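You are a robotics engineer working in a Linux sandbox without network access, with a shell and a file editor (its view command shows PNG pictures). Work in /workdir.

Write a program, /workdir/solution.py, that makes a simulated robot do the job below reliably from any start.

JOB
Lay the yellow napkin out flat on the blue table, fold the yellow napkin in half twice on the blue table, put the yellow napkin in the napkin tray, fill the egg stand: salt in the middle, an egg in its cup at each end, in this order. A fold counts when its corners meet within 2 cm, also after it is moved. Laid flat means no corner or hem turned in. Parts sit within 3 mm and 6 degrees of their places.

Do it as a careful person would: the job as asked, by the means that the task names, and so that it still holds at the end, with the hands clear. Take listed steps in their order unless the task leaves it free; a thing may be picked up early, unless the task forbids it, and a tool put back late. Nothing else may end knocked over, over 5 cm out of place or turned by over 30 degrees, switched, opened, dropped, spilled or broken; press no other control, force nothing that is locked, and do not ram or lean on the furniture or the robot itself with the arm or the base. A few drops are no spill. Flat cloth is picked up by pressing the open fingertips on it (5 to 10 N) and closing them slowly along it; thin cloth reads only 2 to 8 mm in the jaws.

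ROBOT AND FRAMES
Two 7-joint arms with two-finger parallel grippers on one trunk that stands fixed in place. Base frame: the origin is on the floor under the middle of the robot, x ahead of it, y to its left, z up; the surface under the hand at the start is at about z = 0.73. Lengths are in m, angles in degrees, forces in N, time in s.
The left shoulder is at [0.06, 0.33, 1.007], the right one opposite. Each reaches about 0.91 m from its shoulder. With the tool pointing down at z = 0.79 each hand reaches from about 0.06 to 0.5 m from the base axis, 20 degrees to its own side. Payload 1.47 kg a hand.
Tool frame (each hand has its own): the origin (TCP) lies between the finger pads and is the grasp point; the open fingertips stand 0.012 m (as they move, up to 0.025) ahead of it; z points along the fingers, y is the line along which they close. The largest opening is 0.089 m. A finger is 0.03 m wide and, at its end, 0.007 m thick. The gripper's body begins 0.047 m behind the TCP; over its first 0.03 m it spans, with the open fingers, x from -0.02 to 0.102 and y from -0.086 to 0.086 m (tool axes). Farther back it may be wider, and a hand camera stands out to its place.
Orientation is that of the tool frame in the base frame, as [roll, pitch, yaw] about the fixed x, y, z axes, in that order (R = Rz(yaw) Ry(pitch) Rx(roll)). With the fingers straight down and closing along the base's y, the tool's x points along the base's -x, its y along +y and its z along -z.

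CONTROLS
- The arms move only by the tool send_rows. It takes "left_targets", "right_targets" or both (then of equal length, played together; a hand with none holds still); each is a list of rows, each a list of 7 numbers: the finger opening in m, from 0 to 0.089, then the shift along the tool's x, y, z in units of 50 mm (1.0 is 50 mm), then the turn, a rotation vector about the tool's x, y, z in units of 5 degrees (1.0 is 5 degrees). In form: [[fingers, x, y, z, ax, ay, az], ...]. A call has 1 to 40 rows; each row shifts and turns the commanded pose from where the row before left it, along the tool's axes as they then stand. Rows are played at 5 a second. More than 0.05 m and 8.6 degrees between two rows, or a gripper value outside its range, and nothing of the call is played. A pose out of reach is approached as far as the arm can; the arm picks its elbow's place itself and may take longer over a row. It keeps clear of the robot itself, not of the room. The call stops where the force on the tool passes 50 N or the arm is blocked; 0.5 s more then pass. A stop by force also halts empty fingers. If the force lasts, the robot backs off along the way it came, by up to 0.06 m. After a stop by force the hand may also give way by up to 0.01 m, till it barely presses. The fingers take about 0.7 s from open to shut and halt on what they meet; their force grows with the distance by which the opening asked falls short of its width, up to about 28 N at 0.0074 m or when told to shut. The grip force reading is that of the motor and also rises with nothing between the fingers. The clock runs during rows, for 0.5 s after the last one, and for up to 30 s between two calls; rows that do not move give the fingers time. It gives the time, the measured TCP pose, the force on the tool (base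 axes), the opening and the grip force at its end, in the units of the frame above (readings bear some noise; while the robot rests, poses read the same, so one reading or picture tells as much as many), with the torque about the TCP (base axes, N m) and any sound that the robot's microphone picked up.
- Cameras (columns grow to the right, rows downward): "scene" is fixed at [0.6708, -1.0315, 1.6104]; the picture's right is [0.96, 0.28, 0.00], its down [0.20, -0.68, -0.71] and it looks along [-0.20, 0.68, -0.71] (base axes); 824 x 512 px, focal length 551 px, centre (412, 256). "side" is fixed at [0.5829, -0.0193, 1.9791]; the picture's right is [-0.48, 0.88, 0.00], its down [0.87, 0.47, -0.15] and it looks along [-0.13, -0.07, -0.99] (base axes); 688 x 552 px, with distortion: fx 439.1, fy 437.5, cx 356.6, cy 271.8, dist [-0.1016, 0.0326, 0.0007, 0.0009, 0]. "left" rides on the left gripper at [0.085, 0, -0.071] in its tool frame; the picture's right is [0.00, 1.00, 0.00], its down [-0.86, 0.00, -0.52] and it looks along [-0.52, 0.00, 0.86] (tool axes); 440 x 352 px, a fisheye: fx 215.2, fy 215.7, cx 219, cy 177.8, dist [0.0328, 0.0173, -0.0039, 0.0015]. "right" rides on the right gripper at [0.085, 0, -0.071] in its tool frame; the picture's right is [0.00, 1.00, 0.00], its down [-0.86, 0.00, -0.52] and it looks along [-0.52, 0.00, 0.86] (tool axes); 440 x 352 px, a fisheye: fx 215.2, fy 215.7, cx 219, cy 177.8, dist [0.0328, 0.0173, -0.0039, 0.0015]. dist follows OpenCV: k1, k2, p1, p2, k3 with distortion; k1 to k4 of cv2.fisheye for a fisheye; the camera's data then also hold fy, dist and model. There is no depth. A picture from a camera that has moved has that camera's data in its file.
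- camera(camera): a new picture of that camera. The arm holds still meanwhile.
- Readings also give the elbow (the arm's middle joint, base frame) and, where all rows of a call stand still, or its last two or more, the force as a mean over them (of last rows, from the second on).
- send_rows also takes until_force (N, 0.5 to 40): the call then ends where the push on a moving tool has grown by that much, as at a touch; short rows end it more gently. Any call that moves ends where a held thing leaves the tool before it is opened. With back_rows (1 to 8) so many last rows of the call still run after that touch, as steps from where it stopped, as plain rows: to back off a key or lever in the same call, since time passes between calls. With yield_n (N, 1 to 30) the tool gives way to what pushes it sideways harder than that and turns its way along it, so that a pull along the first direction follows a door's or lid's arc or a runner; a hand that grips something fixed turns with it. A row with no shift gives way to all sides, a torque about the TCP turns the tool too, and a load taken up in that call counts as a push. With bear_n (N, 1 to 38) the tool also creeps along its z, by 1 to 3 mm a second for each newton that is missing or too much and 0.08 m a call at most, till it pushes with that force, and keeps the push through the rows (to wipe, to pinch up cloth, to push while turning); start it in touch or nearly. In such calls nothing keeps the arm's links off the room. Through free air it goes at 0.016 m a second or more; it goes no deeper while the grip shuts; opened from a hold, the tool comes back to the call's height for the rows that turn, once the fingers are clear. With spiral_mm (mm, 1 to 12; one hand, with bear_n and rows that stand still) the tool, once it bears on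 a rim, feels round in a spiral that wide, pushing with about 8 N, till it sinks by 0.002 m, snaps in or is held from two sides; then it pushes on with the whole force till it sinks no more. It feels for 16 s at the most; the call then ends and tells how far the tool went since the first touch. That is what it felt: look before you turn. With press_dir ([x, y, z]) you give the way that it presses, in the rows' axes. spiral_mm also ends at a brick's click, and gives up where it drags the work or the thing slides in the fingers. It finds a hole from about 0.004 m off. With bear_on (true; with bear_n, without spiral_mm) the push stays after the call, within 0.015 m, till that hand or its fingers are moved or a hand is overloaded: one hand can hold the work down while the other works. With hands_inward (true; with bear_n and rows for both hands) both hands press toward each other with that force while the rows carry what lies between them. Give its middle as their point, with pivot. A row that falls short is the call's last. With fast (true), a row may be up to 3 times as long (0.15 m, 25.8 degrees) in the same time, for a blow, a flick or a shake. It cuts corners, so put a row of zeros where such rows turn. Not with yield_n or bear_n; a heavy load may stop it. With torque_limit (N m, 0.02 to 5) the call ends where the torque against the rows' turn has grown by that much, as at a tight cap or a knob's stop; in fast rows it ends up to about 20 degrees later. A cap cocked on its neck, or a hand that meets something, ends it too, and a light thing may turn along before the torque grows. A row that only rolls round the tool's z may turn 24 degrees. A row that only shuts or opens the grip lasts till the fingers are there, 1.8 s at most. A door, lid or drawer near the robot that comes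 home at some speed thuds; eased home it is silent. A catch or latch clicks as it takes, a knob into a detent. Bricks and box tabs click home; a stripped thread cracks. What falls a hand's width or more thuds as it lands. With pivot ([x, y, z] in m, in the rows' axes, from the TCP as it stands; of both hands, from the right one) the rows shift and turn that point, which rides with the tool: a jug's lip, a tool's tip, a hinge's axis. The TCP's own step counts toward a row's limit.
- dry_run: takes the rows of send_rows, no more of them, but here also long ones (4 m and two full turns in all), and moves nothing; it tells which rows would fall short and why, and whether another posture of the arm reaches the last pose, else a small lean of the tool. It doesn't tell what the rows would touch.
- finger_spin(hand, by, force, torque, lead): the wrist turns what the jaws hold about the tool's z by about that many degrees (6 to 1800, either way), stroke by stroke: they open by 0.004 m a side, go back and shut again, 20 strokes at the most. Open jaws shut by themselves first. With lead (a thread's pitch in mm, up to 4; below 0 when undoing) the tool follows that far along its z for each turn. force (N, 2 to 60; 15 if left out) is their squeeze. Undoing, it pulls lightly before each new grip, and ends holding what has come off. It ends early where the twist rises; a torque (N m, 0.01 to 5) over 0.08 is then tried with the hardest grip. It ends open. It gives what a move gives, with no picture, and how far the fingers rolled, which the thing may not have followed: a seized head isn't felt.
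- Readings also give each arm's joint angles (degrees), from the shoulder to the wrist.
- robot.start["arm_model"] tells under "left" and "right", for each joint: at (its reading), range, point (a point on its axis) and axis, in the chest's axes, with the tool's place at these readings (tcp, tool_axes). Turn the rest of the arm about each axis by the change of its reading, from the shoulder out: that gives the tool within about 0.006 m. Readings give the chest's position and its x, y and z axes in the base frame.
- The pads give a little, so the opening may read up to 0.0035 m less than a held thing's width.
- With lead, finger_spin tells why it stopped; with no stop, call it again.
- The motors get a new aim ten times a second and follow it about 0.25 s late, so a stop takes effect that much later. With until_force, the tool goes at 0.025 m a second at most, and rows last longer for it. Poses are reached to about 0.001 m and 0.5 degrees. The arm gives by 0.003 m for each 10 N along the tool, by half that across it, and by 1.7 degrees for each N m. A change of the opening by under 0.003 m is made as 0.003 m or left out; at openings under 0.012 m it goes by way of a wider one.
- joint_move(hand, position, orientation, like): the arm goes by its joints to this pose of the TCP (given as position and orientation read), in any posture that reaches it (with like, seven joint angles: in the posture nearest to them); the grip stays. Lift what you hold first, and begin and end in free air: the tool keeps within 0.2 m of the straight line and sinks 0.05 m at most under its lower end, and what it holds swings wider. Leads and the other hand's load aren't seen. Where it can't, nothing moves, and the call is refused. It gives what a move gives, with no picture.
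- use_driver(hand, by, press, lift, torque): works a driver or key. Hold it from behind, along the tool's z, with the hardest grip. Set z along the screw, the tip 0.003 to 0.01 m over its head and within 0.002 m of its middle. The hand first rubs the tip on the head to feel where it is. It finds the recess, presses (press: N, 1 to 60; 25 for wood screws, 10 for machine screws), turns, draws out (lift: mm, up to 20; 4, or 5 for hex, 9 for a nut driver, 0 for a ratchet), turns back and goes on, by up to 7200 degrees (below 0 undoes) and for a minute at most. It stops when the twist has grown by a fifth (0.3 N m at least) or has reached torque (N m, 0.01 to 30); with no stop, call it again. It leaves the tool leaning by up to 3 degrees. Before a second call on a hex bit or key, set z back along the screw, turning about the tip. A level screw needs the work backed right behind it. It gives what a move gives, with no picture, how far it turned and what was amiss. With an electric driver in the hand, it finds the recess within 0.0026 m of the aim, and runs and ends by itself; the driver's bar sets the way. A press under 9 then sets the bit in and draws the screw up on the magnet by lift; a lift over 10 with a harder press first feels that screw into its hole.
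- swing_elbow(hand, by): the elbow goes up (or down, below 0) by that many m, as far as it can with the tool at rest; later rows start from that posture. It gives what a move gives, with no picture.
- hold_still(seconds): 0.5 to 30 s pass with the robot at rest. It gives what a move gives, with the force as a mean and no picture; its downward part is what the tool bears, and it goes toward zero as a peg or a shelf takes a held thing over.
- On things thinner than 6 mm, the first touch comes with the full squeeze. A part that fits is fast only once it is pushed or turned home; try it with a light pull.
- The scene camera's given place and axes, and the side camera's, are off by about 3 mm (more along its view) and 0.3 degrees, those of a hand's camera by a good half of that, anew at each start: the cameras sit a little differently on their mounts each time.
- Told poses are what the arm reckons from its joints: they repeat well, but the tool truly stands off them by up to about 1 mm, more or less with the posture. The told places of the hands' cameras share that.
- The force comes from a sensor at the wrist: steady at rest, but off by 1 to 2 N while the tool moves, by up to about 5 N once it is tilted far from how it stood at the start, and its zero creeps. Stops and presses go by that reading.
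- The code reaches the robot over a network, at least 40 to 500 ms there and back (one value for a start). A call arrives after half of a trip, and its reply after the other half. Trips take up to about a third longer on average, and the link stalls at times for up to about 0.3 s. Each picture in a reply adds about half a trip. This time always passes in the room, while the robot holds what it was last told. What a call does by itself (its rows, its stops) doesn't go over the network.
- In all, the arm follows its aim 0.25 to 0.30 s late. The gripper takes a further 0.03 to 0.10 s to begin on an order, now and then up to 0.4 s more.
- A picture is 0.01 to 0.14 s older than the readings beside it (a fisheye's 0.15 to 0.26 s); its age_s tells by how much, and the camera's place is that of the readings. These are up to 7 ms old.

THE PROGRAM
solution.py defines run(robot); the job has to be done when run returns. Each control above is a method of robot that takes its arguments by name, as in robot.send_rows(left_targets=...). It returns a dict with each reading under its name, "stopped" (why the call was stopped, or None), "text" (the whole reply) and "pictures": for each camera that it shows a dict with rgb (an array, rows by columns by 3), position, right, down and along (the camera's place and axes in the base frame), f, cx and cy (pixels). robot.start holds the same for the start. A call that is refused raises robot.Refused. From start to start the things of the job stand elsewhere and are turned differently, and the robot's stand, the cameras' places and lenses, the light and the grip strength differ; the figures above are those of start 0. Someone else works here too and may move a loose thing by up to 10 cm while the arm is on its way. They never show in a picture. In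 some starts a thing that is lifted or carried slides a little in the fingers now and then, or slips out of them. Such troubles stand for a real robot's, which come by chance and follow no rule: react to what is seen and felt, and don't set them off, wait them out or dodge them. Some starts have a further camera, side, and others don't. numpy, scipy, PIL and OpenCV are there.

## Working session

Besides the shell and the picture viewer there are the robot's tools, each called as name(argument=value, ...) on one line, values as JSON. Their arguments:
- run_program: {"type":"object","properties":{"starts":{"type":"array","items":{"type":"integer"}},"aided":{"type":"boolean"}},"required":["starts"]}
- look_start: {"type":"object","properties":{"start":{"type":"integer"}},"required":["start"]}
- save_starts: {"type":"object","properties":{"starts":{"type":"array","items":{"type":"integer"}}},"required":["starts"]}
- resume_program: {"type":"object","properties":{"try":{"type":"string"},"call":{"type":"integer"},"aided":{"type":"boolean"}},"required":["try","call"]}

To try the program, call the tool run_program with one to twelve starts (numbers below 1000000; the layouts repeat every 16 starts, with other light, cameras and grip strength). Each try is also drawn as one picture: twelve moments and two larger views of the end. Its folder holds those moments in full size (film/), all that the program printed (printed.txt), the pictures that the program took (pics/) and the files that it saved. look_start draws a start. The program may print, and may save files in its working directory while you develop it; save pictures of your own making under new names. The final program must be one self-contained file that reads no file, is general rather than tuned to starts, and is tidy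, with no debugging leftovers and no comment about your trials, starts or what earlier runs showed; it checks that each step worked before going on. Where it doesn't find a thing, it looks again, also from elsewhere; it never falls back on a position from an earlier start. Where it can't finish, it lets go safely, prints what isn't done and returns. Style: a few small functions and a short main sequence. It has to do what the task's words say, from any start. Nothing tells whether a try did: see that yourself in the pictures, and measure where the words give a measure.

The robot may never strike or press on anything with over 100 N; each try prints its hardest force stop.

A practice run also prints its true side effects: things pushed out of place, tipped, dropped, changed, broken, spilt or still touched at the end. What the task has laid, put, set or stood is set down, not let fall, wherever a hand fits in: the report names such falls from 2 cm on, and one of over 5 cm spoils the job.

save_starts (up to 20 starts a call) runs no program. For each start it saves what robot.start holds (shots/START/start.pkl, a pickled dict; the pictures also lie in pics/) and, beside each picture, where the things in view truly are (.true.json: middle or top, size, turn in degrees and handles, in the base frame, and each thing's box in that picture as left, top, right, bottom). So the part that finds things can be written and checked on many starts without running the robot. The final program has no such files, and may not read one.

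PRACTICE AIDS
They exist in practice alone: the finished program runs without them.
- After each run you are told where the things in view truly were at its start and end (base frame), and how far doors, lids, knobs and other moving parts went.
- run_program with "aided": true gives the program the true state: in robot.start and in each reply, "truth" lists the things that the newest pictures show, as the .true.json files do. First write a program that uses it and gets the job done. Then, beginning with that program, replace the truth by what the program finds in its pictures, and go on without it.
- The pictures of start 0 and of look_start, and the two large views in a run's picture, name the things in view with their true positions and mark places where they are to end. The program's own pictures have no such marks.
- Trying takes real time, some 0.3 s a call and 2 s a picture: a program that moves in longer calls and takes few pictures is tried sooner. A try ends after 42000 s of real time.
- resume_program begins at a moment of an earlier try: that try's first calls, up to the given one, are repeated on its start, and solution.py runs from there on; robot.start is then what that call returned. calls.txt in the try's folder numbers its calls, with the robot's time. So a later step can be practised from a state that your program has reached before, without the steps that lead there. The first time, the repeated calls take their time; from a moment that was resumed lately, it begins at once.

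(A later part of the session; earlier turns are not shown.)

View /workdir/v/m.jpg

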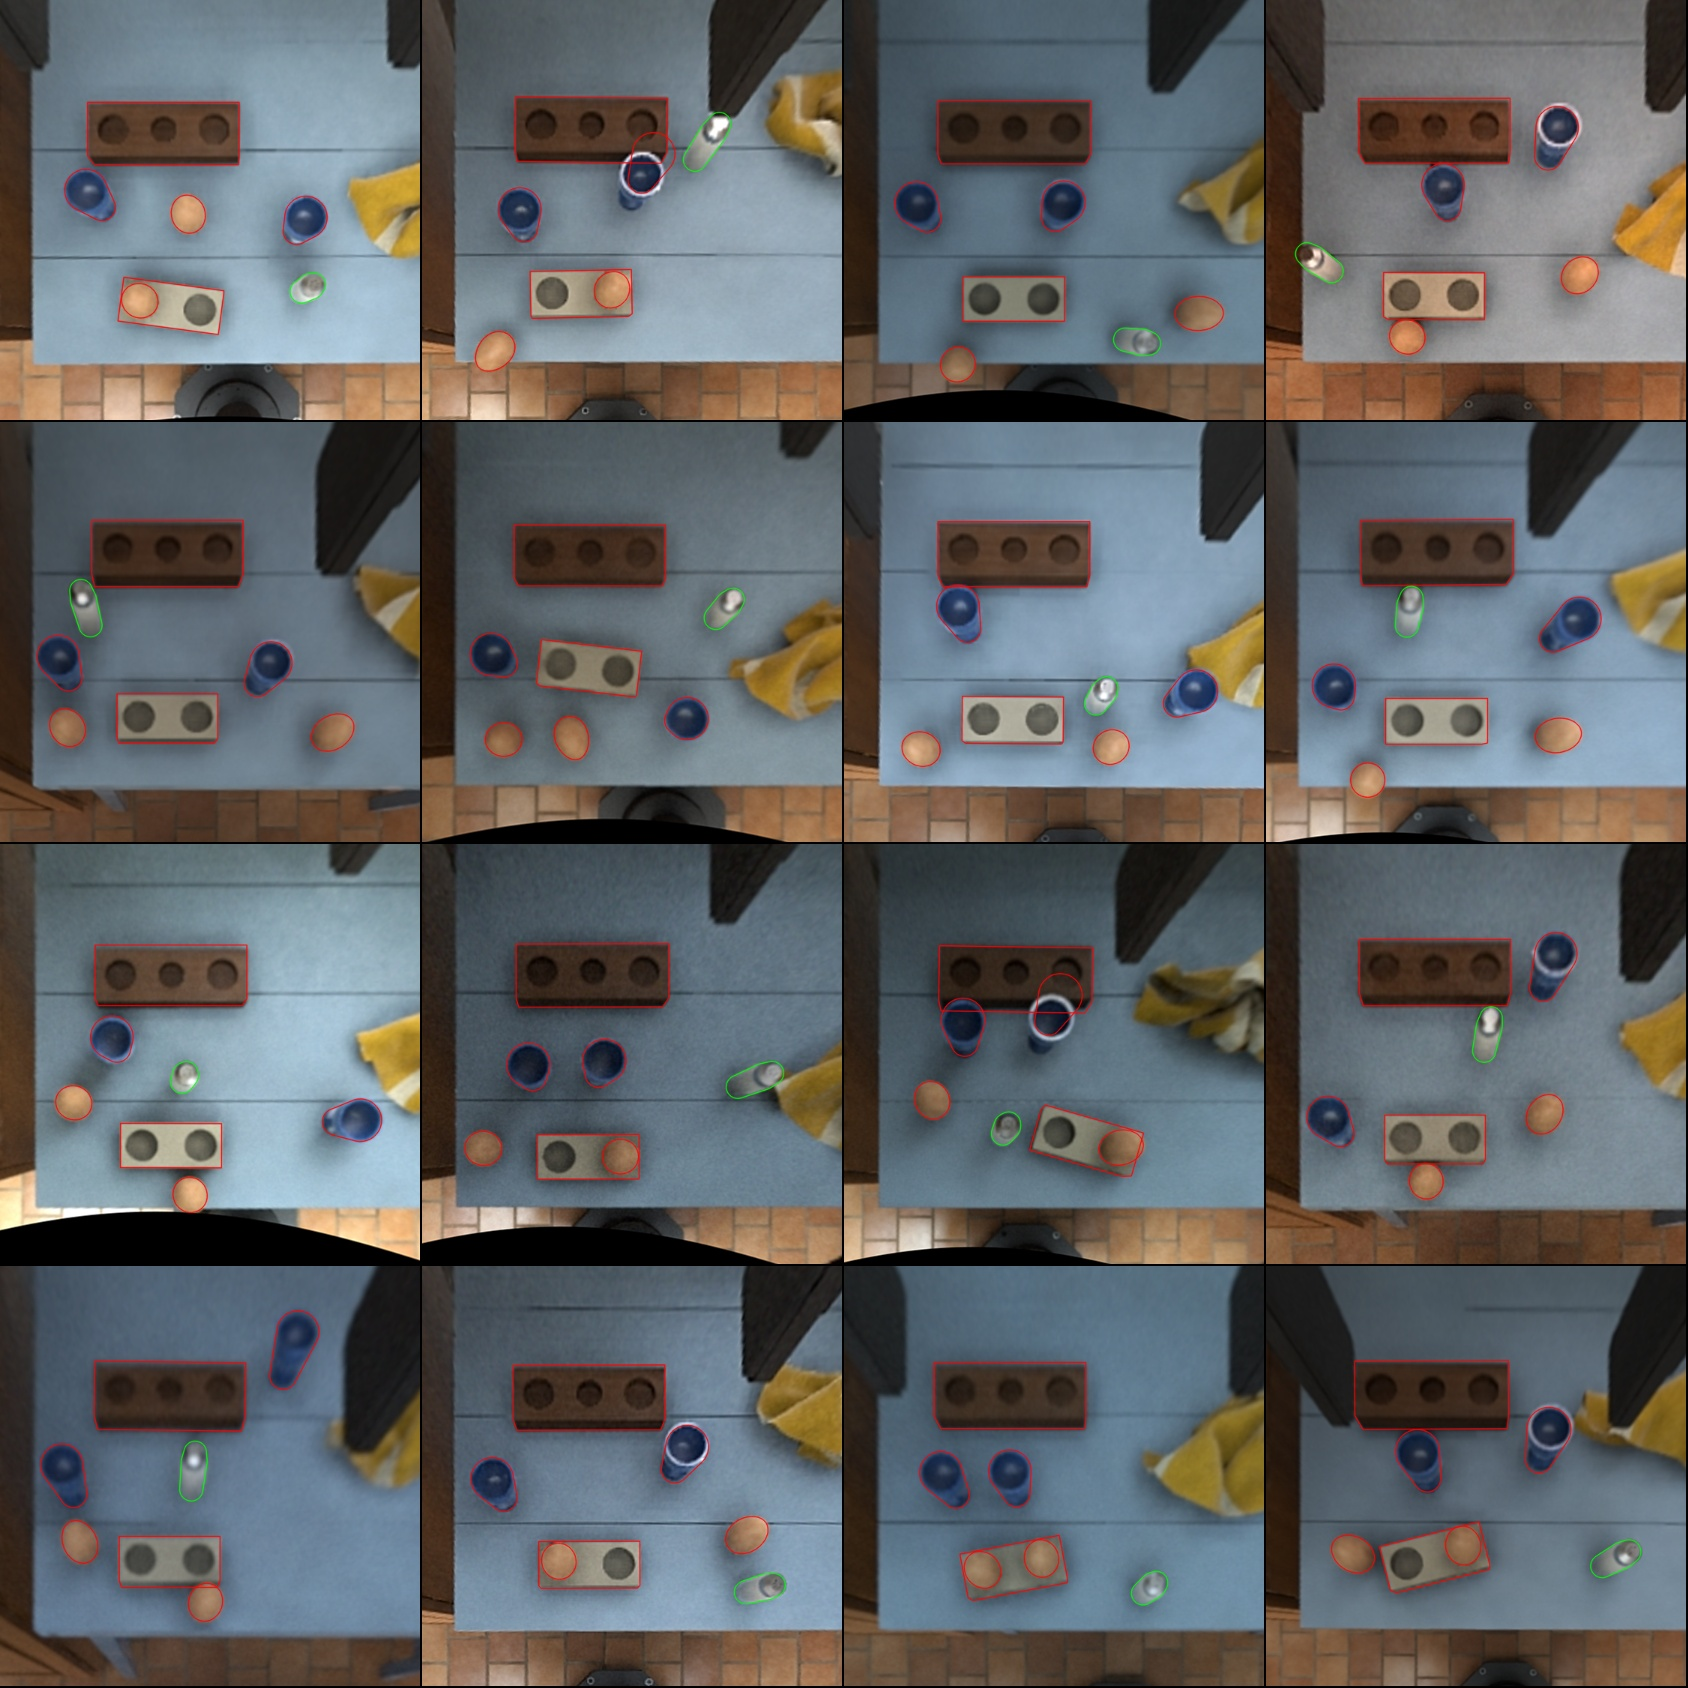

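```bash
cd /workdir && ls -la src dev runs && wc -l src/*.py && cat src/a_head.py src/b_arms.py
```

```text
dev:
total 24
drwxr-xr-x  2 agent agent 4096 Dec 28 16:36 .
drwxr-xr-x 10 agent agent 4096 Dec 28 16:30 ..
-rw-r--r--  1 agent agent 1273 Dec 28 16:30 fake.py
-rw-r--r--  1 agent agent 1506 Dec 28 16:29 t_nap.py
-rw-r--r--  1 agent agent 1930 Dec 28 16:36 t_things.py
-rw-r--r--  1 agent agent 1726 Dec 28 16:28 util.py

runs:
total 76
drwxr-xr-x 19 agent agent 4096 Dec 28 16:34 .
drwxr-xr-x 10 agent agent 4096 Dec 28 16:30 ..
drwxr-xr-x  4 agent agent 4096 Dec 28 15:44 002_start0
drwxr-xr-x  4 agent agent 4096 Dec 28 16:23 003_start0
drwxr-xr-x  4 agent agent 4096 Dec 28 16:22 003_start2
drwxr-xr-x  4 agent agent 4096 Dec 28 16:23 003_start3
drwxr-xr-x  4 agent agent 4096 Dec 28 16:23 003_start5
drwxr-xr-x  4 agent agent 4096 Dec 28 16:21 003_start8
drwxr-xr-x  4 agent agent 4096 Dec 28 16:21 003_start9
drwxr-xr-x  4 agent agent 4096 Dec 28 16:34 004_start0
drwxr-xr-x  4 agent agent 4096 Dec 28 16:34 004_start1
drwxr-xr-x  4 agent agent 4096 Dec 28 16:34 004_start10
drwxr-xr-x  4 agent agent 4096 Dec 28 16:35 004_start12
drwxr-xr-x  4 agent agent 4096 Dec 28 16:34 004_start14
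drwxr-xr-x  4 agent agent 4096 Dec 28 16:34 004_start15
drwxr-xr-x  4 agent agent 4096 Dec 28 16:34 004_start2
drwxr-xr-x  4 agent agent 4096 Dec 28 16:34 004_start4
drwxr-xr-x  4 agent agent 4096 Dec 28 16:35 004_start6
drwxr-xr-x  4 agent agent 4096 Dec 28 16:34 004_start7

src:
total 56
drwxr-xr-x  2 agent agent 4096 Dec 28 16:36 .
drwxr-xr-x 10 agent agent 4096 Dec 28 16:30 ..
-rw-r--r--  1 agent agent  910 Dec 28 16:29 a_head.py
-rw-r--r--  1 agent agent 4032 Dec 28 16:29 b_arms.py
-rw-r--r--  1 agent agent 5536 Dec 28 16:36 c_vision.py
-rw-r--r--  1 agent agent 7791 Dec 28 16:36 d_things.py
-rw-r--r--  1 agent agent 5088 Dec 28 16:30 e_place.py
-rw-r--r--  1 agent agent 6590 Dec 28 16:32 f_cloth.py
-rw-r--r--  1 agent agent 1678 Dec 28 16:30 y_debug.py
-rw-r--r--  1 agent agent  362 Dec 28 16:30 z_main.py
   40 src/a_head.py
   97 src/b_arms.py
  112 src/c_vision.py
  154 src/d_things.py
  101 src/e_place.py
  127 src/f_cloth.py
   41 src/y_debug.py
   10 src/z_main.py
  682 total
"""Lays out, folds and stows the napkin, then fills the egg stand."""
import itertools

import cv2
import numpy as np
from scipy import ndimage, optimize
from scipy.spatial.transform import Rotation

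HANDS = ('left', 'right')
SIDE = {'left': 1, 'right': -1}
TABLE = 0.73
OPEN = 0.089
TIPS = 0.026            # from the TCP to the tips of nearly shut fingers
CLOTH = 0.33            # the napkin's side
UP = np.array([0.0, 0.0, 1.0])


class Failed(Exception):
    """A step that cannot be finished."""


def unit(v):
    return np.asarray(v, float) / max(np.linalg.norm(v), 1e-9)


def heading(degrees):
    return np.array([np.cos(np.radians(degrees)), np.sin(np.radians(degrees))])


def bearing(v):
    return np.degrees(np.arctan2(v[1], v[0]))


def at(xy, z):
    return np.array([xy[0], xy[1], z])


def turn(axis, degrees):
    return Rotation.from_rotvec(unit(axis) * np.radians(degrees)).as_matrix()


# ---------------------------------------------------------------- arms

def down(yaw):
    """Fingers down; at yaw 0 they close along y and the camera is on the robot's side."""
    return turn(UP, yaw) @ np.diag([-1.0, 1.0, -1.0])


def wrist_yaw(hand, yaw):
    """The yaw with the same closing line that this wrist can take."""
    return SIDE[hand] * ((SIDE[hand] * yaw + 5) % 180 - 5)


def from_shoulder(hand, p):
    return np.asarray(p) - [0.06, 0.33 * SIDE[hand], 1.007]


def in_reach(hand, p, axes):
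    v = from_shoulder(hand, p) - 0.247 * axes[:, 2]
    along = v @ axes[:, 2]
    return np.hypot(along, np.linalg.norm(v - along * axes[:, 2]) - 0.076) < 0.635


def reaching(hand, p, yaw):
    """Fingers down, leaning outward no more than the reach demands."""
    v = from_shoulder(hand, p)
    for lean in range(0, 80, 2):
        axes = turn([v[1], -v[0], 0], lean) @ down(yaw)
        if in_reach(hand, p, axes):
            break
    return axes


def split(axes):
    """A tool orientation as a lean (rotation vector) and a yaw."""
    axis = np.cross(-UP, axes[:, 2])
    lean = unit(axis) * np.arctan2(np.linalg.norm(axis), -axes[2, 2])
    return lean, bearing(-(Rotation.from_rotvec(-lean).as_matrix() @ axes)[:, 0])


class Arms:
    """Moves the hands along straight lines in the base frame and keeps the last readings."""

    def __init__(self, robot):
        self.robot = robot
        self.state = dict(robot.start)
        self.grip = {h: min(OPEN, self.state[h + '_width']) for h in HANDS}

    def position(self, hand):
        return np.array(self.state[hand + '_position'], float)

    def axes(self, hand):
        return Rotation.from_euler('xyz', self.state[hand + '_orientation'], degrees=True).as_matrix()

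    def width(self, hand):
        return self.state[hand + '_width']

    def picture(self, camera):
        self.state.update(self.robot.camera(camera=camera))
        return self.state['pictures'][camera]

    def pack(self, hand, p, axes, grip):
        lean, yaw = split(axes)
        yaw = SIDE[hand] * ((SIDE[hand] * yaw + 60) % 360 - 60)
        return np.r_[p, lean, np.radians(yaw), grip]

    def rows(self, legs, step):
        now = {h: (self.position(h), self.axes(h), self.grip[h]) for h in HANDS if any(h in leg for leg in legs)}
        rows = {h: [] for h in now}
        for leg in legs:
            goal = {h: tuple(old if new is None else new for old, new in
                             itertools.zip_longest(now[h], leg.get(h, ()))) for h in now}
            ends = {h: (self.pack(h, *now[h]), self.pack(h, *goal[h])) for h in now}
            count = max([leg.get('rows', 1)] + [int(np.ceil(max(
                np.linalg.norm((b - a)[:3]) / leg.get('step', step),
                np.degrees(np.linalg.norm((b - a)[3:6]) + abs(b - a)[6]) / 8.3))) for a, b in ends.values()])
            for h, (a, b) in ends.items():
                for v in np.linspace(a, b, count + 1)[1:]:
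                    p, axes = v[:3], Rotation.from_rotvec(v[3:6]).as_matrix() @ down(np.degrees(v[6]))
                    last_p, last_axes, _ = now[h]
                    twist = Rotation.from_matrix(last_axes.T @ axes).as_rotvec(degrees=True)
                    rows[h].append(np.r_[np.clip(v[7], 0, OPEN), last_axes.T @ (p - last_p) / 0.05, twist / 5].tolist())
                    now[h] = (p, axes, v[7])
        return rows

    def move(self, *legs, step=0.048, **options):
        """Each leg maps hands to (position, axes, opening); None keeps a value. Returns why it stopped."""
        rows = self.rows(legs, step)
        for i in range(0, len(next(iter(rows.values()))), 40):
            part = {h: r[i:i + 40] for h, r in rows.items()}
            self.state.update(self.robot.send_rows(**{h + '_targets': r for h, r in part.items()}, **options))
            for h in part:
                self.grip[h] = part[h][-1][0] if not self.state['stopped'] else self.grip[h]
            if self.state['stopped']:
                break
        return self.state['stopped']
```

```bash
cd /workdir && cat src/c_vision.py src/d_things.py
```

```text
# ---------------------------------------------------------------- pictures

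def project(pic, points):
    """Pixel (column, row) of base-frame points in a hand camera's fisheye picture."""
    v = np.asarray(points, float) - pic['position']
    x, y, z = v @ pic['right'], v @ pic['down'], v @ pic['along']
    r = np.maximum(np.hypot(x, y), 1e-9)
    angle = np.arctan2(r, z)
    scale = angle * np.polyval([*pic['dist'][::-1], 1], angle ** 2) / r
    return np.stack([pic['cx'] + pic['f'] * scale * x, pic['cy'] + pic['fy'] * scale * y], -1) - 0.5


def tints(pic):
    """Per pixel, against the table's blue: redness, yellowness and brightness (log ratios)."""
    if 'tints' not in pic:
        r, g, b = np.log(cv2.GaussianBlur(pic['rgb'].astype(np.float32), (0, 0), 0.6) + 4).transpose(2, 0, 1)
        t = np.dstack([r - g, g - b, g])
        upper = t[:210, 60:380].reshape(-1, 3)
        upper = upper[upper[:, 2] > np.log(55)]
        warmth = upper[:, 0] + upper[:, 1]
        blue = upper[warmth < np.percentile(warmth, 10) + 0.15]
        pic['tints'] = t - np.median(blue, 0)
    return pic['tints']


class Overhead:
    """A picture laid onto a level plane: rows run along x, columns along y."""

    def __init__(self, pic, centre, half, z=TABLE, cell=0.001):
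        self.cell, self.origin, self.z, self.lens = cell, np.asarray(centre[:2]) - half, z, pic['position']
        count = np.round(2 * np.broadcast_to(half, 2) / cell).astype(int)
        self.xy = self.origin + cell * np.moveaxis(np.indices(count), 0, -1)
        self.uv = project(pic, np.dstack([self.xy, np.full(count, z)])).astype(np.float32)
        self.red, self.yellow, self.light = cv2.remap(tints(pic), self.uv, None, cv2.INTER_LINEAR,
                                                      borderValue=(0, 0, -9)).transpose(2, 0, 1)

    def sample(self, image, xy):
        return ndimage.map_coordinates(image, np.moveaxis((xy - self.origin) / self.cell, -1, 0), order=1)

    def silhouette(self, points):
        """The polygon, counterclockwise, that a convex body covers in this view."""
        rays = points - self.lens
        flat = (self.lens + rays * (self.z - self.lens[2]) / rays[:, 2:])[:, :2]
        return flat[cv2.convexHull(flat.astype(np.float32), returnPoints=False)[:, 0]]

    def covered(self, polygon, margin=0.0):
        mask = np.zeros(self.red.shape, np.uint8)
        cv2.fillPoly(mask, [np.round((polygon - self.origin) / self.cell).astype(np.int32)[:, ::-1]], 1)
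        return morph(mask, cv2.MORPH_DILATE, round(margin / self.cell))


def disc(radius):
    return cv2.getStructuringElement(cv2.MORPH_ELLIPSE, (2 * radius + 1,) * 2)


def morph(mask, operation, radius):
    return cv2.morphologyEx(mask.astype(np.uint8), operation, disc(radius)) > 0


def napkin_mask(view):
    yellow = morph((view.yellow > 0.42) & (view.yellow > 1.6 * view.red) & (view.light > -1.2), cv2.MORPH_OPEN, 2)
    wood = morph((view.red > 0.33) & (view.yellow < 1.35 * view.red), cv2.MORPH_OPEN, 4)
    pale = (view.red + view.yellow > 0.25) & (view.light > -0.7) & ~morph(wood, cv2.MORPH_DILATE, 3)
    rim = view.red + view.yellow > 0.45 * cv2.dilate(view.red + view.yellow, disc(3))
    mask = morph(yellow | (pale & rim & morph(yellow, cv2.MORPH_DILATE, 16)), cv2.MORPH_CLOSE, 2)
    labels, count = ndimage.label(morph(mask, cv2.MORPH_OPEN, 1))
    if count == 0:
        return mask
    return ndimage.binary_fill_holes(labels == 1 + np.argmax(ndimage.sum(yellow, labels, range(1, count + 1))))


def trace(view, mask):
    """The mask's outline in the base frame, counterclockwise, a point every millimetre."""
    ring = max(cv2.findContours(mask.astype(np.uint8), cv2.RETR_EXTERNAL, cv2.CHAIN_APPROX_NONE)[0], key=len)
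    ring = ndimage.gaussian_filter1d(view.origin + view.cell * ring[:, 0, ::-1], 1.2, axis=0, mode='wrap')
    ring = ring if cv2.contourArea(ring.astype(np.float32), True) > 0 else ring[::-1]
    return resample(ring)


def resample(polygon, count=None):
    """Evenly spaced points round a polygon: so many, or one every millimetre."""
    closed = np.r_[polygon, polygon[:1]]
    way = np.r_[0, np.cumsum(np.linalg.norm(np.diff(closed, axis=0), axis=1))]
    stops = np.linspace(0, way[-1], count or max(3, round(way[-1] / 0.001)), endpoint=False)
    return np.stack([np.interp(stops, way, closed[:, k]) for k in (0, 1)], 1)


def cross(a, b):
    return a[..., 0] * b[..., 1] - a[..., 1] * b[..., 0]


def flank(points):
    """Direction and length of the straight run with which these outline points begin."""
    for count in range(16, len(points), 4):
        chord = unit(points[count] - points[4])
        if np.abs(cross(points[4:count] - points[4], chord)).max() > 0.0015 + 0.00003 * count:
            break
    return unit(points[min(count - 4, 40)] - points[3]), 0.001 * (count - 4)


def corners_of(ring):
    """The outline's outward corners, each with its angle and its two straight flanks."""
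    back, ahead = np.roll(ring, 12, 0) - ring, np.roll(ring, -12, 0) - ring
    angle = np.degrees(np.arctan2(cross(ahead, back), (ahead * back).sum(1))) % 360
    found = []
    for i in np.flatnonzero((angle == ndimage.minimum_filter1d(angle, 25, mode='wrap')) & (angle < 145)):
        (a, run_a), (b, run_b) = (flank(np.roll(ring, -i - (way < 0), 0)[::way][:400]) for way in (1, -1))
        found.append(dict(tip=ring[i], index=i, inward=unit(a + b), angle=np.degrees(np.arccos(a @ b)),
                          sharp=angle[i], runs=(run_a, run_b), flanks=(a, b)))
    return found


# ---------------------------------------------------------------- finding the rigid things

BLOCKS = {'tray': (0.245, 0.245, 0.028), 'stand': (0.192, 0.068, 0.02), 'holder': (0.128, 0.056, 0.02)}
RADIUS = {'cup': 0.025, 'egg': 0.021, 'salt': 0.0155}
EGG_LENGTH = 0.056
HOLDER_FLOOR = TABLE + 0.004


def box(centre, size, yaw):
    a, b = heading(yaw) * size[0] / 2, heading(yaw + 90) * size[1] / 2
    return np.asarray(centre[:2]) + np.array([a + b, b - a, -a - b, a - b])


def lathe(profile):
    """Points on a body of revolution with these (radius, height) rings."""
    return np.array([at(r * heading(a), z) for r, z in profile for a in range(0, 360, 10)])


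EGG = lathe([(0.021 * np.sin(t) * (1 + 0.1 * np.cos(t)), EGG_LENGTH * (1 - np.cos(t)) / 2) for t in np.linspace(0, np.pi, 17)])
BODIES = {'cup': lathe([(0.018, 0), (0.021, 0.03), (0.025, 0.047)]),
          'salt': lathe([(0.0155, 0), (0.0155, 0.044), (0.013, 0.057), (0.008, 0.061)]),
          'egg': EGG,
          'lying egg': (EGG - [0, 0, EGG_LENGTH / 2])[:, [2, 1, 0]] + [0, 0, 0.0205],
          **{kind: np.array([at(p, z) for p in box((0, 0), size, 0) for z in (0, size[2])]) for kind, size in BLOCKS.items()}}


class Thing:
    """A thing's kind and place. A lying egg's yaw is the way in which its pointed end lies."""

    def __init__(self, kind, xy, yaw=0.0, foot=TABLE, lying=False):
        self.kind, self.xy, self.yaw, self.foot, self.lying = kind, np.array(xy, float), yaw, foot, lying
        self.match = 0.0

    def body(self):
        return BODIES['lying egg' if self.lying else self.kind] @ turn(UP, self.yaw).T + at(self.xy, self.foot)

    def gap(self, points):
        """Distance of points on the table from this thing."""
        if self.kind in BLOCKS:
            return gap(box(self.xy, BLOCKS[self.kind], self.yaw), points)
        return np.linalg.norm(points - self.xy, axis=-1) - (EGG_LENGTH / 2 if self.lying else RADIUS[self.kind])


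def gap(polygon, points):
    """Distance of points from a convex counterclockwise polygon; below 0 inside it."""
    edges = np.roll(polygon, -1, 0) - polygon
    offsets = np.asarray(points)[..., None, :] - polygon
    share = np.clip((offsets * edges).sum(-1) / (edges ** 2).sum(-1), 0, 1)
    distance = np.linalg.norm(offsets - share[..., None] * edges, axis=-1).min(-1)
    return np.where((cross(edges, offsets) > 0).all(-1), -distance, distance)


def ramp(value, low, high):
    return np.clip((value - low) / (high - low), 0, 1)


def likeness(view, kind):
    """How much each place in the view has this kind's colour, from 0 to 1."""
    red, yellow, light = view.red, view.yellow, view.light
    brown = ramp(red, 0.1, 0.35) * ramp(yellow - 1.35 * red, 0.25, 0.05)
    pale = ramp(light, -0.55, -0.25) * ramp(red, 0.38, 0.28) * ramp(yellow, 0.45, 0.33)
    return {'tray': lambda: brown * ramp(light, -1.6, -1.1) * ramp(yellow - red, -0.15, 0),
            'stand': lambda: brown * ramp(light, -0.1, -0.45),
            'egg': lambda: ramp(red, 0.2, 0.36) * ramp(yellow - red, 0.22, 0.1) * ramp(light, -0.65, -0.35),
            'holder': lambda: ramp(yellow, 0.04, 0.17) * ramp(light, -1.1, -0.8) * ramp(yellow - red, 0.25, 0.15),
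            'salt': lambda: pale * ramp(red + yellow, 0.05, 0.2),
            'cup': lambda: ramp(-yellow, 0.03, 0.2) * ramp(light, -2.2, -1.7) * ramp(light, 0.1, -0.2)}[kind]()


def spot(view, colour, kind, allowed):
    """The rough place at which a patch of this colour has the kind's size and shape."""
    shrink = lambda image: cv2.resize(image.astype(np.float32), None, fx=0.25, fy=0.25, interpolation=cv2.INTER_AREA)
    xy, colour, allowed = shrink(view.xy), shrink(colour), shrink(allowed) > 0.5
    half = int(max(BLOCKS.get(kind, [0.05])) * 0.71 / (4 * view.cell)) + 4
    offsets = 4 * view.cell * (np.moveaxis(np.indices((2 * half + 1,) * 2), 0, -1) - half)
    best = Thing(kind, xy[0, 0])
    for yaw in range(0, {'tray': 90, 'stand': 180, 'holder': 180}.get(kind, 1), 5):
        distance = Thing(kind, (0, 0), yaw).gap(offsets)
        inside, around = distance < 0, (distance > 0.006) & (distance < 0.016)
        score = allowed * cv2.filter2D(colour, -1, inside / inside.sum() - 0.6 * around / around.sum(), borderType=cv2.BORDER_CONSTANT)
        if score.max() > best.match:
            best = Thing(kind, xy.reshape(-1, 2)[score.argmax()], yaw)
            best.match = score.max()
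    top = BODIES[kind][:, 2].max()
    best.xy += (view.lens[:2] - best.xy) * 0.6 * top / (view.lens[2] - view.z)
    return best


def refine(view, colour, thing):
    """Shifts and turns the thing till its silhouette lies on the colour's border; gives the contrast there."""
    def contrast(pose, depth):
        thing.xy, thing.yaw = pose[:2] / 1000, pose[2] * turning
        ring = resample(view.silhouette(thing.body()), 120)
        along = np.roll(ring, -1, 0) - np.roll(ring, 1, 0)
        outward = along[:, ::-1] * [1, -1] / np.linalg.norm(along, axis=1, keepdims=True)
        steps = outward * depth * np.array([0.3, 0.65, 1])[:, None, None]
        return np.mean(view.sample(colour, ring - steps) - view.sample(colour, ring + steps))
    turning = 5 if thing.lying else 0.7
    pose = np.r_[thing.xy * 1000, thing.yaw / turning]
    for depth in (0.009, 0.003):
        pose = optimize.minimize(lambda p: -contrast(p, depth), pose, method='Nelder-Mead', options=dict(
            initial_simplex=pose + 500 * depth * np.r_[np.zeros((1, 3)), np.eye(3)], xatol=0.1, fatol=1e-3)).x
    return contrast(pose, 0.003)


def settle_egg(view, colour, egg, holder):
    """Tells an egg in the holder from one that stands or lies on the table."""
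    if holder and min(np.linalg.norm(egg.xy - hole) for hole in holes(holder)) < 0.02:
        choices = [Thing('egg', egg.xy, foot=HOLDER_FLOOR)]
    else:
        choices = [Thing('egg', egg.xy)] + [Thing('egg', egg.xy, yaw, lying=True) for yaw in range(0, 360, 60)]
    best = max(choices, key=lambda choice: refine(view, colour, choice) * (1 if choice.lying else 1.1))
    best.match = egg.match
    return best


def holes(block):
    return [block.xy + offset * heading(block.yaw) for offset in {'holder': (-0.037, 0.037), 'stand': (0, -0.064, 0.064)}[block.kind]]


def find(view, kinds, allowed, known=()):
    """Finds these kinds one after the other, each in what the earlier ones leave unexplained."""
    found = list(known)
    napkin = morph(napkin_mask(view), cv2.MORPH_DILATE, 3)
    for kind in kinds:
        colour = likeness(view, kind) * ~napkin
        rest = colour.copy()
        for other in found:
            if (other.kind, kind) not in (('holder', 'egg'), ('stand', 'egg'), ('stand', 'cup'), ('stand', 'salt')):
                rest[view.covered(view.silhouette(other.body()), 0.003)] = 0
        thing = spot(view, rest, kind, allowed)
        if thing.match < 0.3:
            continue
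        if kind == 'egg':
            thing = settle_egg(view, colour, thing, next((t for t in found if t.kind == 'holder'), None))
        else:
            refine(view, rest if kind == 'salt' else colour, thing)
        found.append(thing)
    return found[len(known):]


def table_edges(pic):
    """The x of the table's front edge and the y of its left edge."""
    view = Overhead(pic, (0.55, 0.1), np.array([0.4, 0.5]), cell=0.002)
    blue = morph((np.abs(view.red + view.yellow) < 0.16) & (view.light > -0.4), cv2.MORPH_OPEN, 12)
    labels, count = ndimage.label(blue)
    if count == 0:
        raise Failed('the blue table is not in view')
    table = labels == np.bincount(labels[blue]).argmax()
    front = np.percentile(table.argmax(0)[table.any(0)], 30)
    left = np.percentile((table.shape[1] - 1 - table[:, ::-1].argmax(1))[table.any(1)], 70)
    return view.origin + view.cell * np.array([front, left])
```

```bash
cd /workdir && cat src/e_place.py src/f_cloth.py src/y_debug.py src/z_main.py
```

```text
# ---------------------------------------------------------------- room on the table

RADIUS = {'cup': 0.025, 'egg': 0.021, 'salt': 0.0155}
GRASP_HEIGHT = {'cup': 0.054, 'egg': 0.040, 'salt': 0.052}      # of the TCP over the thing's foot
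CLEAR = 0.90                                                     # TCP height that passes over everything


def gap(polygon, points):
    """Distance of points from a convex counterclockwise polygon; below 0 inside it."""
    edges = np.roll(polygon, -1, 0) - polygon
    offsets = np.asarray(points)[..., None, :] - polygon
    share = np.clip((offsets * edges).sum(-1) / (edges ** 2).sum(-1), 0, 1)
    distance = np.linalg.norm(offsets - share[..., None] * edges, axis=-1).min(-1)
    return np.where((cross(edges, offsets) > 0).all(-1), -distance, distance)


def between(a, b):
    return min(gap(a, b).min(), gap(b, a).min())


class Patch:
    """A square of table for the napkin, with its own axes: away from the robot, and to the left."""

    def __init__(self, centre, yaw):
        self.centre, self.yaw = np.asarray(centre), yaw
        self.away, self.left = heading(yaw), heading(yaw + 90)
        self.corners = box(centre, (CLOTH, CLOTH), yaw)

    def point(self, away, left):
        return self.centre + away * self.away + left * self.left


def choose_patch(scene):
    def merit(patch):
        room = min(between(patch.corners, scene[k]) for k in ('tray', 'stand', 'holder'))
        edge = patch.corners[:, 0].min() - scene['front']
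        crowd = sum(gap(patch.corners, t['xy']) < 0.06 for t in scene['things'])
        far = max(0, patch.corners[:, 0].max() - 0.68)
        return min(room, 0.02) + 0.2 * min(room, 0.05) + min(edge, 0.02) - 0.002 * crowd - 0.15 * far - 0.0002 * abs(patch.yaw)
    return max((Patch((scene['front'] + x, scene['left'] - y), yaw) for x in np.arange(0.175, 0.28, 0.01)
                for y in np.arange(0.36, 0.58, 0.005) for yaw in range(-16, 17, 4)), key=merit)


def clearance(scene, points, skip=None):
    """Free room around these points."""
    points = np.asarray(points)
    return np.min([gap(scene[k], points) for k in ('tray', 'stand', 'holder')] +
                  [np.linalg.norm(points - t['xy'], axis=-1) - RADIUS[t['kind']]
                   for t in scene['things'] if t is not skip], 0)


def grasp_yaw(scene, thing, xy, hand='left'):
    """The yaw at which the open fingers have the most room around this place."""
    def room(yaw):
        reach = RADIUS[thing['kind']] + 0.016
        fingers = [xy + heading(yaw + 90) * a + heading(yaw) * b for a in (-reach, reach) for b in (-0.015, 0, 0.015)]
        others = [np.linalg.norm(np.array(fingers) - t['xy'], axis=1).min() - RADIUS[t['kind']]
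                  for t in scene['things'] if t is not thing]
        body = box(xy - heading(yaw) * 0.03, (0.15, 0.17), yaw)
        return min(0.02, *others, scene['left'] + 0.03 - body[:, 1].max()) - 0.00002 * abs(yaw - 45)
    return max(range(0, 131, 10), key=room)


def pick(arms, scene, thing):
    xy, size = thing['xy'], 2 * RADIUS[thing['kind']]
    p = at(xy, thing['foot'] + GRASP_HEIGHT[thing['kind']])
    axes = reaching('left', p, grasp_yaw(scene, thing, xy))
    arms.move({'left': (at(xy, CLEAR), axes, size + 0.022)}, {'left': (p + UP * 0.04,)}, {'left': (p,), 'step': 0.02},
              {'left': (), 'rows': 1})
    arms.move({'left': (None, None, size - 0.004)})
    log('picked', thing['kind'], arms.width('left'), arms.state['left_grasp_force'])


def set_down(arms, scene, thing, xy, foot):
    p = at(xy, foot + GRASP_HEIGHT[thing['kind']])
    axes = reaching('left', p, grasp_yaw(scene, thing, xy))
    arms.move({'left': (at(arms.position('left'), 0.86),)}, {'left': (at(xy, 0.86), axes)}, {'left': (p + UP * 0.012,), 'step': 0.03})
    why = arms.move({'left': (p - UP * 0.004,)}, step=0.003, until_force=3)
    log('set', why, arms.position('left') - p, arms.state['left_force'])
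    arms.move({'left': (None, None, 2 * RADIUS[thing['kind']] + 0.015)}, {'left': (at(xy, CLEAR),)})
    thing.update(xy=np.asarray(xy), foot=foot)


def clear_patch(arms, scene, patch):
    """Sets aside what stands in the napkin's way: eggs in their holder, the rest on free table."""
    for thing in scene['things']:
        if gap(patch.corners, thing['xy']) > 0.06 or thing['foot'] > TABLE + 0.002:
            continue
        if thing['kind'] == 'egg':
            holder = scene['holder']
            spots = [holder.mean(0) + way * 0.037 * unit(holder[0] - holder[1]) for way in (1, -1)]
            spot = max(spots, key=lambda s: min(np.linalg.norm(s - t['xy']) for t in scene['things'] if t is not thing))
            foot = TABLE + 0.004
        else:
            grid = np.mgrid[scene['front'] + 0.04:0.72:0.01, patch.centre[1]:scene['left'] - 0.06:0.01].reshape(2, -1).T
            merit = np.minimum(np.minimum(clearance(scene, grid, thing), gap(patch.corners, grid) - 0.03), 0.06)
            spot, foot = grid[np.argmax(merit - 0.01 * grid[:, 0])], TABLE
        pick(arms, scene, thing)
        set_down(arms, scene, thing, spot, foot)


# ---------------------------------------------------------------- napkin

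def parked(hand):
    return (0.30, 0.30 * SIDE[hand], 1.08), down(0), OPEN


def eye(hand, xy, height):
    """The pose from which this hand's camera looks down on a place, clear of its own fingers."""
    axes = turn([0, 1, 0], 8) @ down(0)
    return at(xy, TABLE + height) - [0.07, 0, 0] - axes @ [0.085, 0, -0.071], axes, OPEN


def view_napkin(arms, xy, hand='right'):
    other = HANDS[hand == 'left']
    arms.move({hand: eye(hand, xy, 0.36), other: parked(other)}, {'rows': 1})
    view = Overhead(arms.picture(hand), xy, 0.30)
    mask = napkin_mask(view)
    ring = trace(view, mask)
    note(arms, view, ring)
    return ring


def pinch(arms, grips):
    """Pinches the cloth off the table; grips maps hands to (place, yaw)."""
    poses = {h: (at(xy, TABLE + TIPS + 0.003), reaching(h, at(xy, TABLE + TIPS), yaw)) for h, (xy, yaw) in grips.items()}
    arms.move({h: (at(p, CLEAR), axes, 0.04) for h, (p, axes) in poses.items()},
              {h: (p + UP * 0.02,) for h, (p, axes) in poses.items()},
              {'step': 0.008, **{h: (p,) for h, (p, axes) in poses.items()}})
    arms.move({'rows': 4, **{h: () for h in grips}}, {'rows': 4, **{h: (None, None, 0.0) for h in grips}}, bear_n=6)
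    log('pinch', [(h, np.round(arms.position(h), 3).tolist(), round(np.degrees(np.linalg.norm(split(arms.axes(h))[0]))), round(grips[h][1]), arms.width(h), arms.state[h + '_force']) for h in grips])


def let_go(arms, hands):
    arms.move({h: (None, None, 0.035) for h in hands}, {h: (arms.position(h) + UP * 0.03,) for h in hands},
              {h: (at(arms.position(h), CLEAR),) for h in hands})


def trail_out(arms, patch, xy, inward):
    """Hangs the napkin from one point and trails it along the patch's diagonal."""
    hand = 'left' if np.linalg.norm(from_shoulder('right', at(xy, 1.0))) > 0.66 else 'right'
    side = SIDE[hand]
    yaw = wrist_yaw(hand, bearing(inward))
    arms.move({HANDS[hand == 'left']: parked(HANDS[hand == 'left'])})
    pinch(arms, {hand: (xy, yaw)})
    start, end = at(patch.point(-0.13, -side * 0.13), 1.21), at(patch.point(0.16, side * 0.15), TABLE + TIPS + 0.012)
    lifted = at((xy + patch.centre) / 2, 1.0)
    why = arms.move({hand: (lifted, reaching(hand, lifted, yaw))}, {hand: (start, reaching(hand, start, side * 135))}, {'rows': 3})
    arms.picture('scene')
    log('hung', why, arms.width(hand), napkin(arms))
    why = arms.move({hand: (end, reaching(hand, end, side * 135))}, step=0.035)
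    log('trailed', why, arms.position(hand) - end)
    let_go(arms, [hand])


def poses_along(middle, z, line, span):
    """Both hands on a line, jaws closing across it."""
    places = {h: at(middle + SIDE[h] * line * span / 2, z) for h in HANDS}
    return {h: (p, reaching(h, p, bearing(line) - 90 + SIDE[h] * 90)) for h, p in places.items()}


def spread(arms, places, middle, yaw, hang):
    """Lifts the napkin by two places, draws it taut and lays it down moving along yaw, the hands ending about middle."""
    right, left = sorted(places, key=lambda p: p[1])
    span, slant = np.linalg.norm(left - right), bearing(left - right) - 90
    pinch(arms, {'left': (left, slant + 90), 'right': (right, slant - 90)})
    line, start = heading(yaw + 90), middle - heading(yaw) * (hang + 0.02)
    top = TABLE + TIPS + 0.35
    why = arms.move(poses_along((left + right) / 2, 0.88, unit(left - right), span - 0.01), poses_along(start, top, line, span - 0.01), step=0.04)
    log('lifted', why, [arms.width(h) for h in HANDS])
    why = arms.move(poses_along(start, top, line, 0.46), step=0.005, until_force=3)
    span = np.linalg.norm(arms.position('left') - arms.position('right'))
    log('stretched', why, span, [arms.width(h) for h in HANDS], [arms.state[h + '_force'] for h in HANDS])
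    arms.picture('scene')
    log('hung', napkin(arms))
    span -= 0.008
    why = arms.move(poses_along(start, TABLE + TIPS + hang + 0.005, line, span), {'rows': 2},
                    poses_along(middle, TABLE + TIPS + 0.006, line, span), step=0.03)
    log('laid', why, [arms.state[h + '_force'] for h in HANDS])
    let_go(arms, HANDS)


def full_hem(ring, corners):
    """Two square corners with a whole straight hem between them, if the outline has such."""
    def flaw(a, b):
        run = np.roll(ring, -a['index'], 0)[:(b['index'] - a['index']) % len(ring)]
        chord = b['tip'] - a['tip']
        bulge = np.abs(cross(run - a['tip'], unit(chord))).max()
        return max(abs(np.linalg.norm(chord) - CLOTH + 0.015) / 0.035, bulge / 0.03,
                   abs(a['angle'] - 90) / 22, abs(b['angle'] - 90) / 22)
    hems = [(flaw(a, b) + 2 * (a['tip'][0] + b['tip'][0]), a, b) for a, b in itertools.permutations(corners, 2) if flaw(a, b) < 1]
    return min(hems, key=lambda hem: hem[0])[1:] if hems else None


def lay_out(arms, patch, xy):
    last = None
    for attempt in range(5):
        ring = view_napkin(arms, xy)
        xy = patch.centre
        corners = corners_of(ring)
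        area = cv2.contourArea(ring.astype(np.float32)) / CLOTH ** 2
        hem = full_hem(ring, corners)
        a, b = max(itertools.combinations(ring[::4], 2), key=lambda ends: np.linalg.norm(ends[0] - ends[1]))
        log('state', attempt, 'area', area, 'length', np.linalg.norm(a - b), 'hem', bool(hem))
        if area > 0.9 and last == 'hem':
            return
        if hem:
            spread(arms, [c['tip'] + 0.012 * c['inward'] for c in hem], patch.point(CLOTH / 2 - 0.01, 0), patch.yaw, CLOTH - 0.01)
            last = 'hem'
        elif last == 'trail' and np.linalg.norm(a - b) > 0.33:
            tail, tip = sorted((a, b), key=lambda p: p[0])
            side = np.sign(tip[1] - tail[1])
            i = np.argmin(np.linalg.norm(ring - tail, axis=1))
            way = max((1, -1), key=lambda w: flank(np.roll(ring, -i - (w < 0), 0)[::w][:200])[1])
            j = (i + way * 85) % len(ring)
            along = unit(ring[(j + 8) % len(ring)] - ring[j - 8])
            places = [tip + 0.018 * unit(tail - tip), ring[j] + 0.008 * np.array([-along[1], along[0]])]
            spread(arms, places, patch.point(0.04, 0), patch.yaw - side * 37, 0.27)
            last = 'slant'
        else:
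            middle = ring.mean(0)
            tip = min((a, b), key=lambda p: p[0]) if last else max(ring, key=lambda p: np.linalg.norm(p - middle) + 0.3 * (p - middle)[1])
            inward = unit(middle - tip)
            trail_out(arms, patch, tip + 0.012 * inward, heading(bearing(inward) + 90))
            last = 'trail'
    view_napkin(arms, xy)


# ---- debugging
ARMS = []
NOTES = [0]


def log(*items):
    def short(v):
        if isinstance(v, (float, np.floating)):
            return f'{v:.3f}'
        if isinstance(v, np.ndarray):
            return str(np.round(v, 4).tolist())
        if isinstance(v, dict) and 'own_corners' in v:
            return f"own={v['own_corners']} top={v['top_z']} open={v['lies_open']}"
        return str(v)[:160] if isinstance(v, str) else str(v)
    with open('log.txt', 'a') as f:
        f.write(f"{ARMS[0].state['time']:6.1f} " + ' '.join(short(v) for v in items) + '\n')


def napkin(arms):
    t = arms.state.get('truth') or []
    found = [o for o in (t['things'] if isinstance(t, dict) else t) if o['name'] == 'yellow napkin']
    return found[0] if found else None


def note(arms, view, ring):
    pic = [p for p in arms.state['pictures'].values()][-1]
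    im = np.ascontiguousarray(cv2.remap(pic['rgb'], view.uv, None, cv2.INTER_CUBIC)[::-1, ::-1, ::-1])
    px = lambda p: tuple(int(round(x)) for x in (np.array(im.shape[1::-1]) - 1 - (np.asarray(p[:2]) - view.origin)[::-1] / view.cell))
    for p in ring[::3]:
        cv2.circle(im, px(p), 0, (0, 0, 255))
    for k in corners_of(ring):
        cv2.putText(im, f"{k['angle']:.0f}", px(k['tip'] - k['inward'] * .015 + [0, .01]), 0, .5, (255, 255, 255), 1)
    n = napkin(arms)
    for p in n['own_corners'] if n else []:
        cv2.drawMarker(im, px(p), (0, 255, 0), 0, 9, 2)
    cv2.putText(im, f"t={arms.state['time']:.0f} a={cv2.contourArea(ring.astype(np.float32)) / CLOTH ** 2:.2f}", (5, 25), 0, .8, (0, 255, 255), 2)
    NOTES[0] += 1
    cv2.imwrite(f'nap_{NOTES[0]:02d}.png', im)
    log('view', NOTES[0], n)


def run(robot):
    arms = Arms(robot)
    ARMS.append(arms)
    scene = survey(arms)
    patch = choose_patch(scene)
    log('patch', patch.centre, patch.yaw, [round(float(between(patch.corners, scene[k])), 3) for k in ('tray', 'stand', 'holder')])
    xy = np.array(napkin(arms)['centre'][:2])
    clear_patch(arms, scene, patch)
    lay_out(arms, patch, xy)
```

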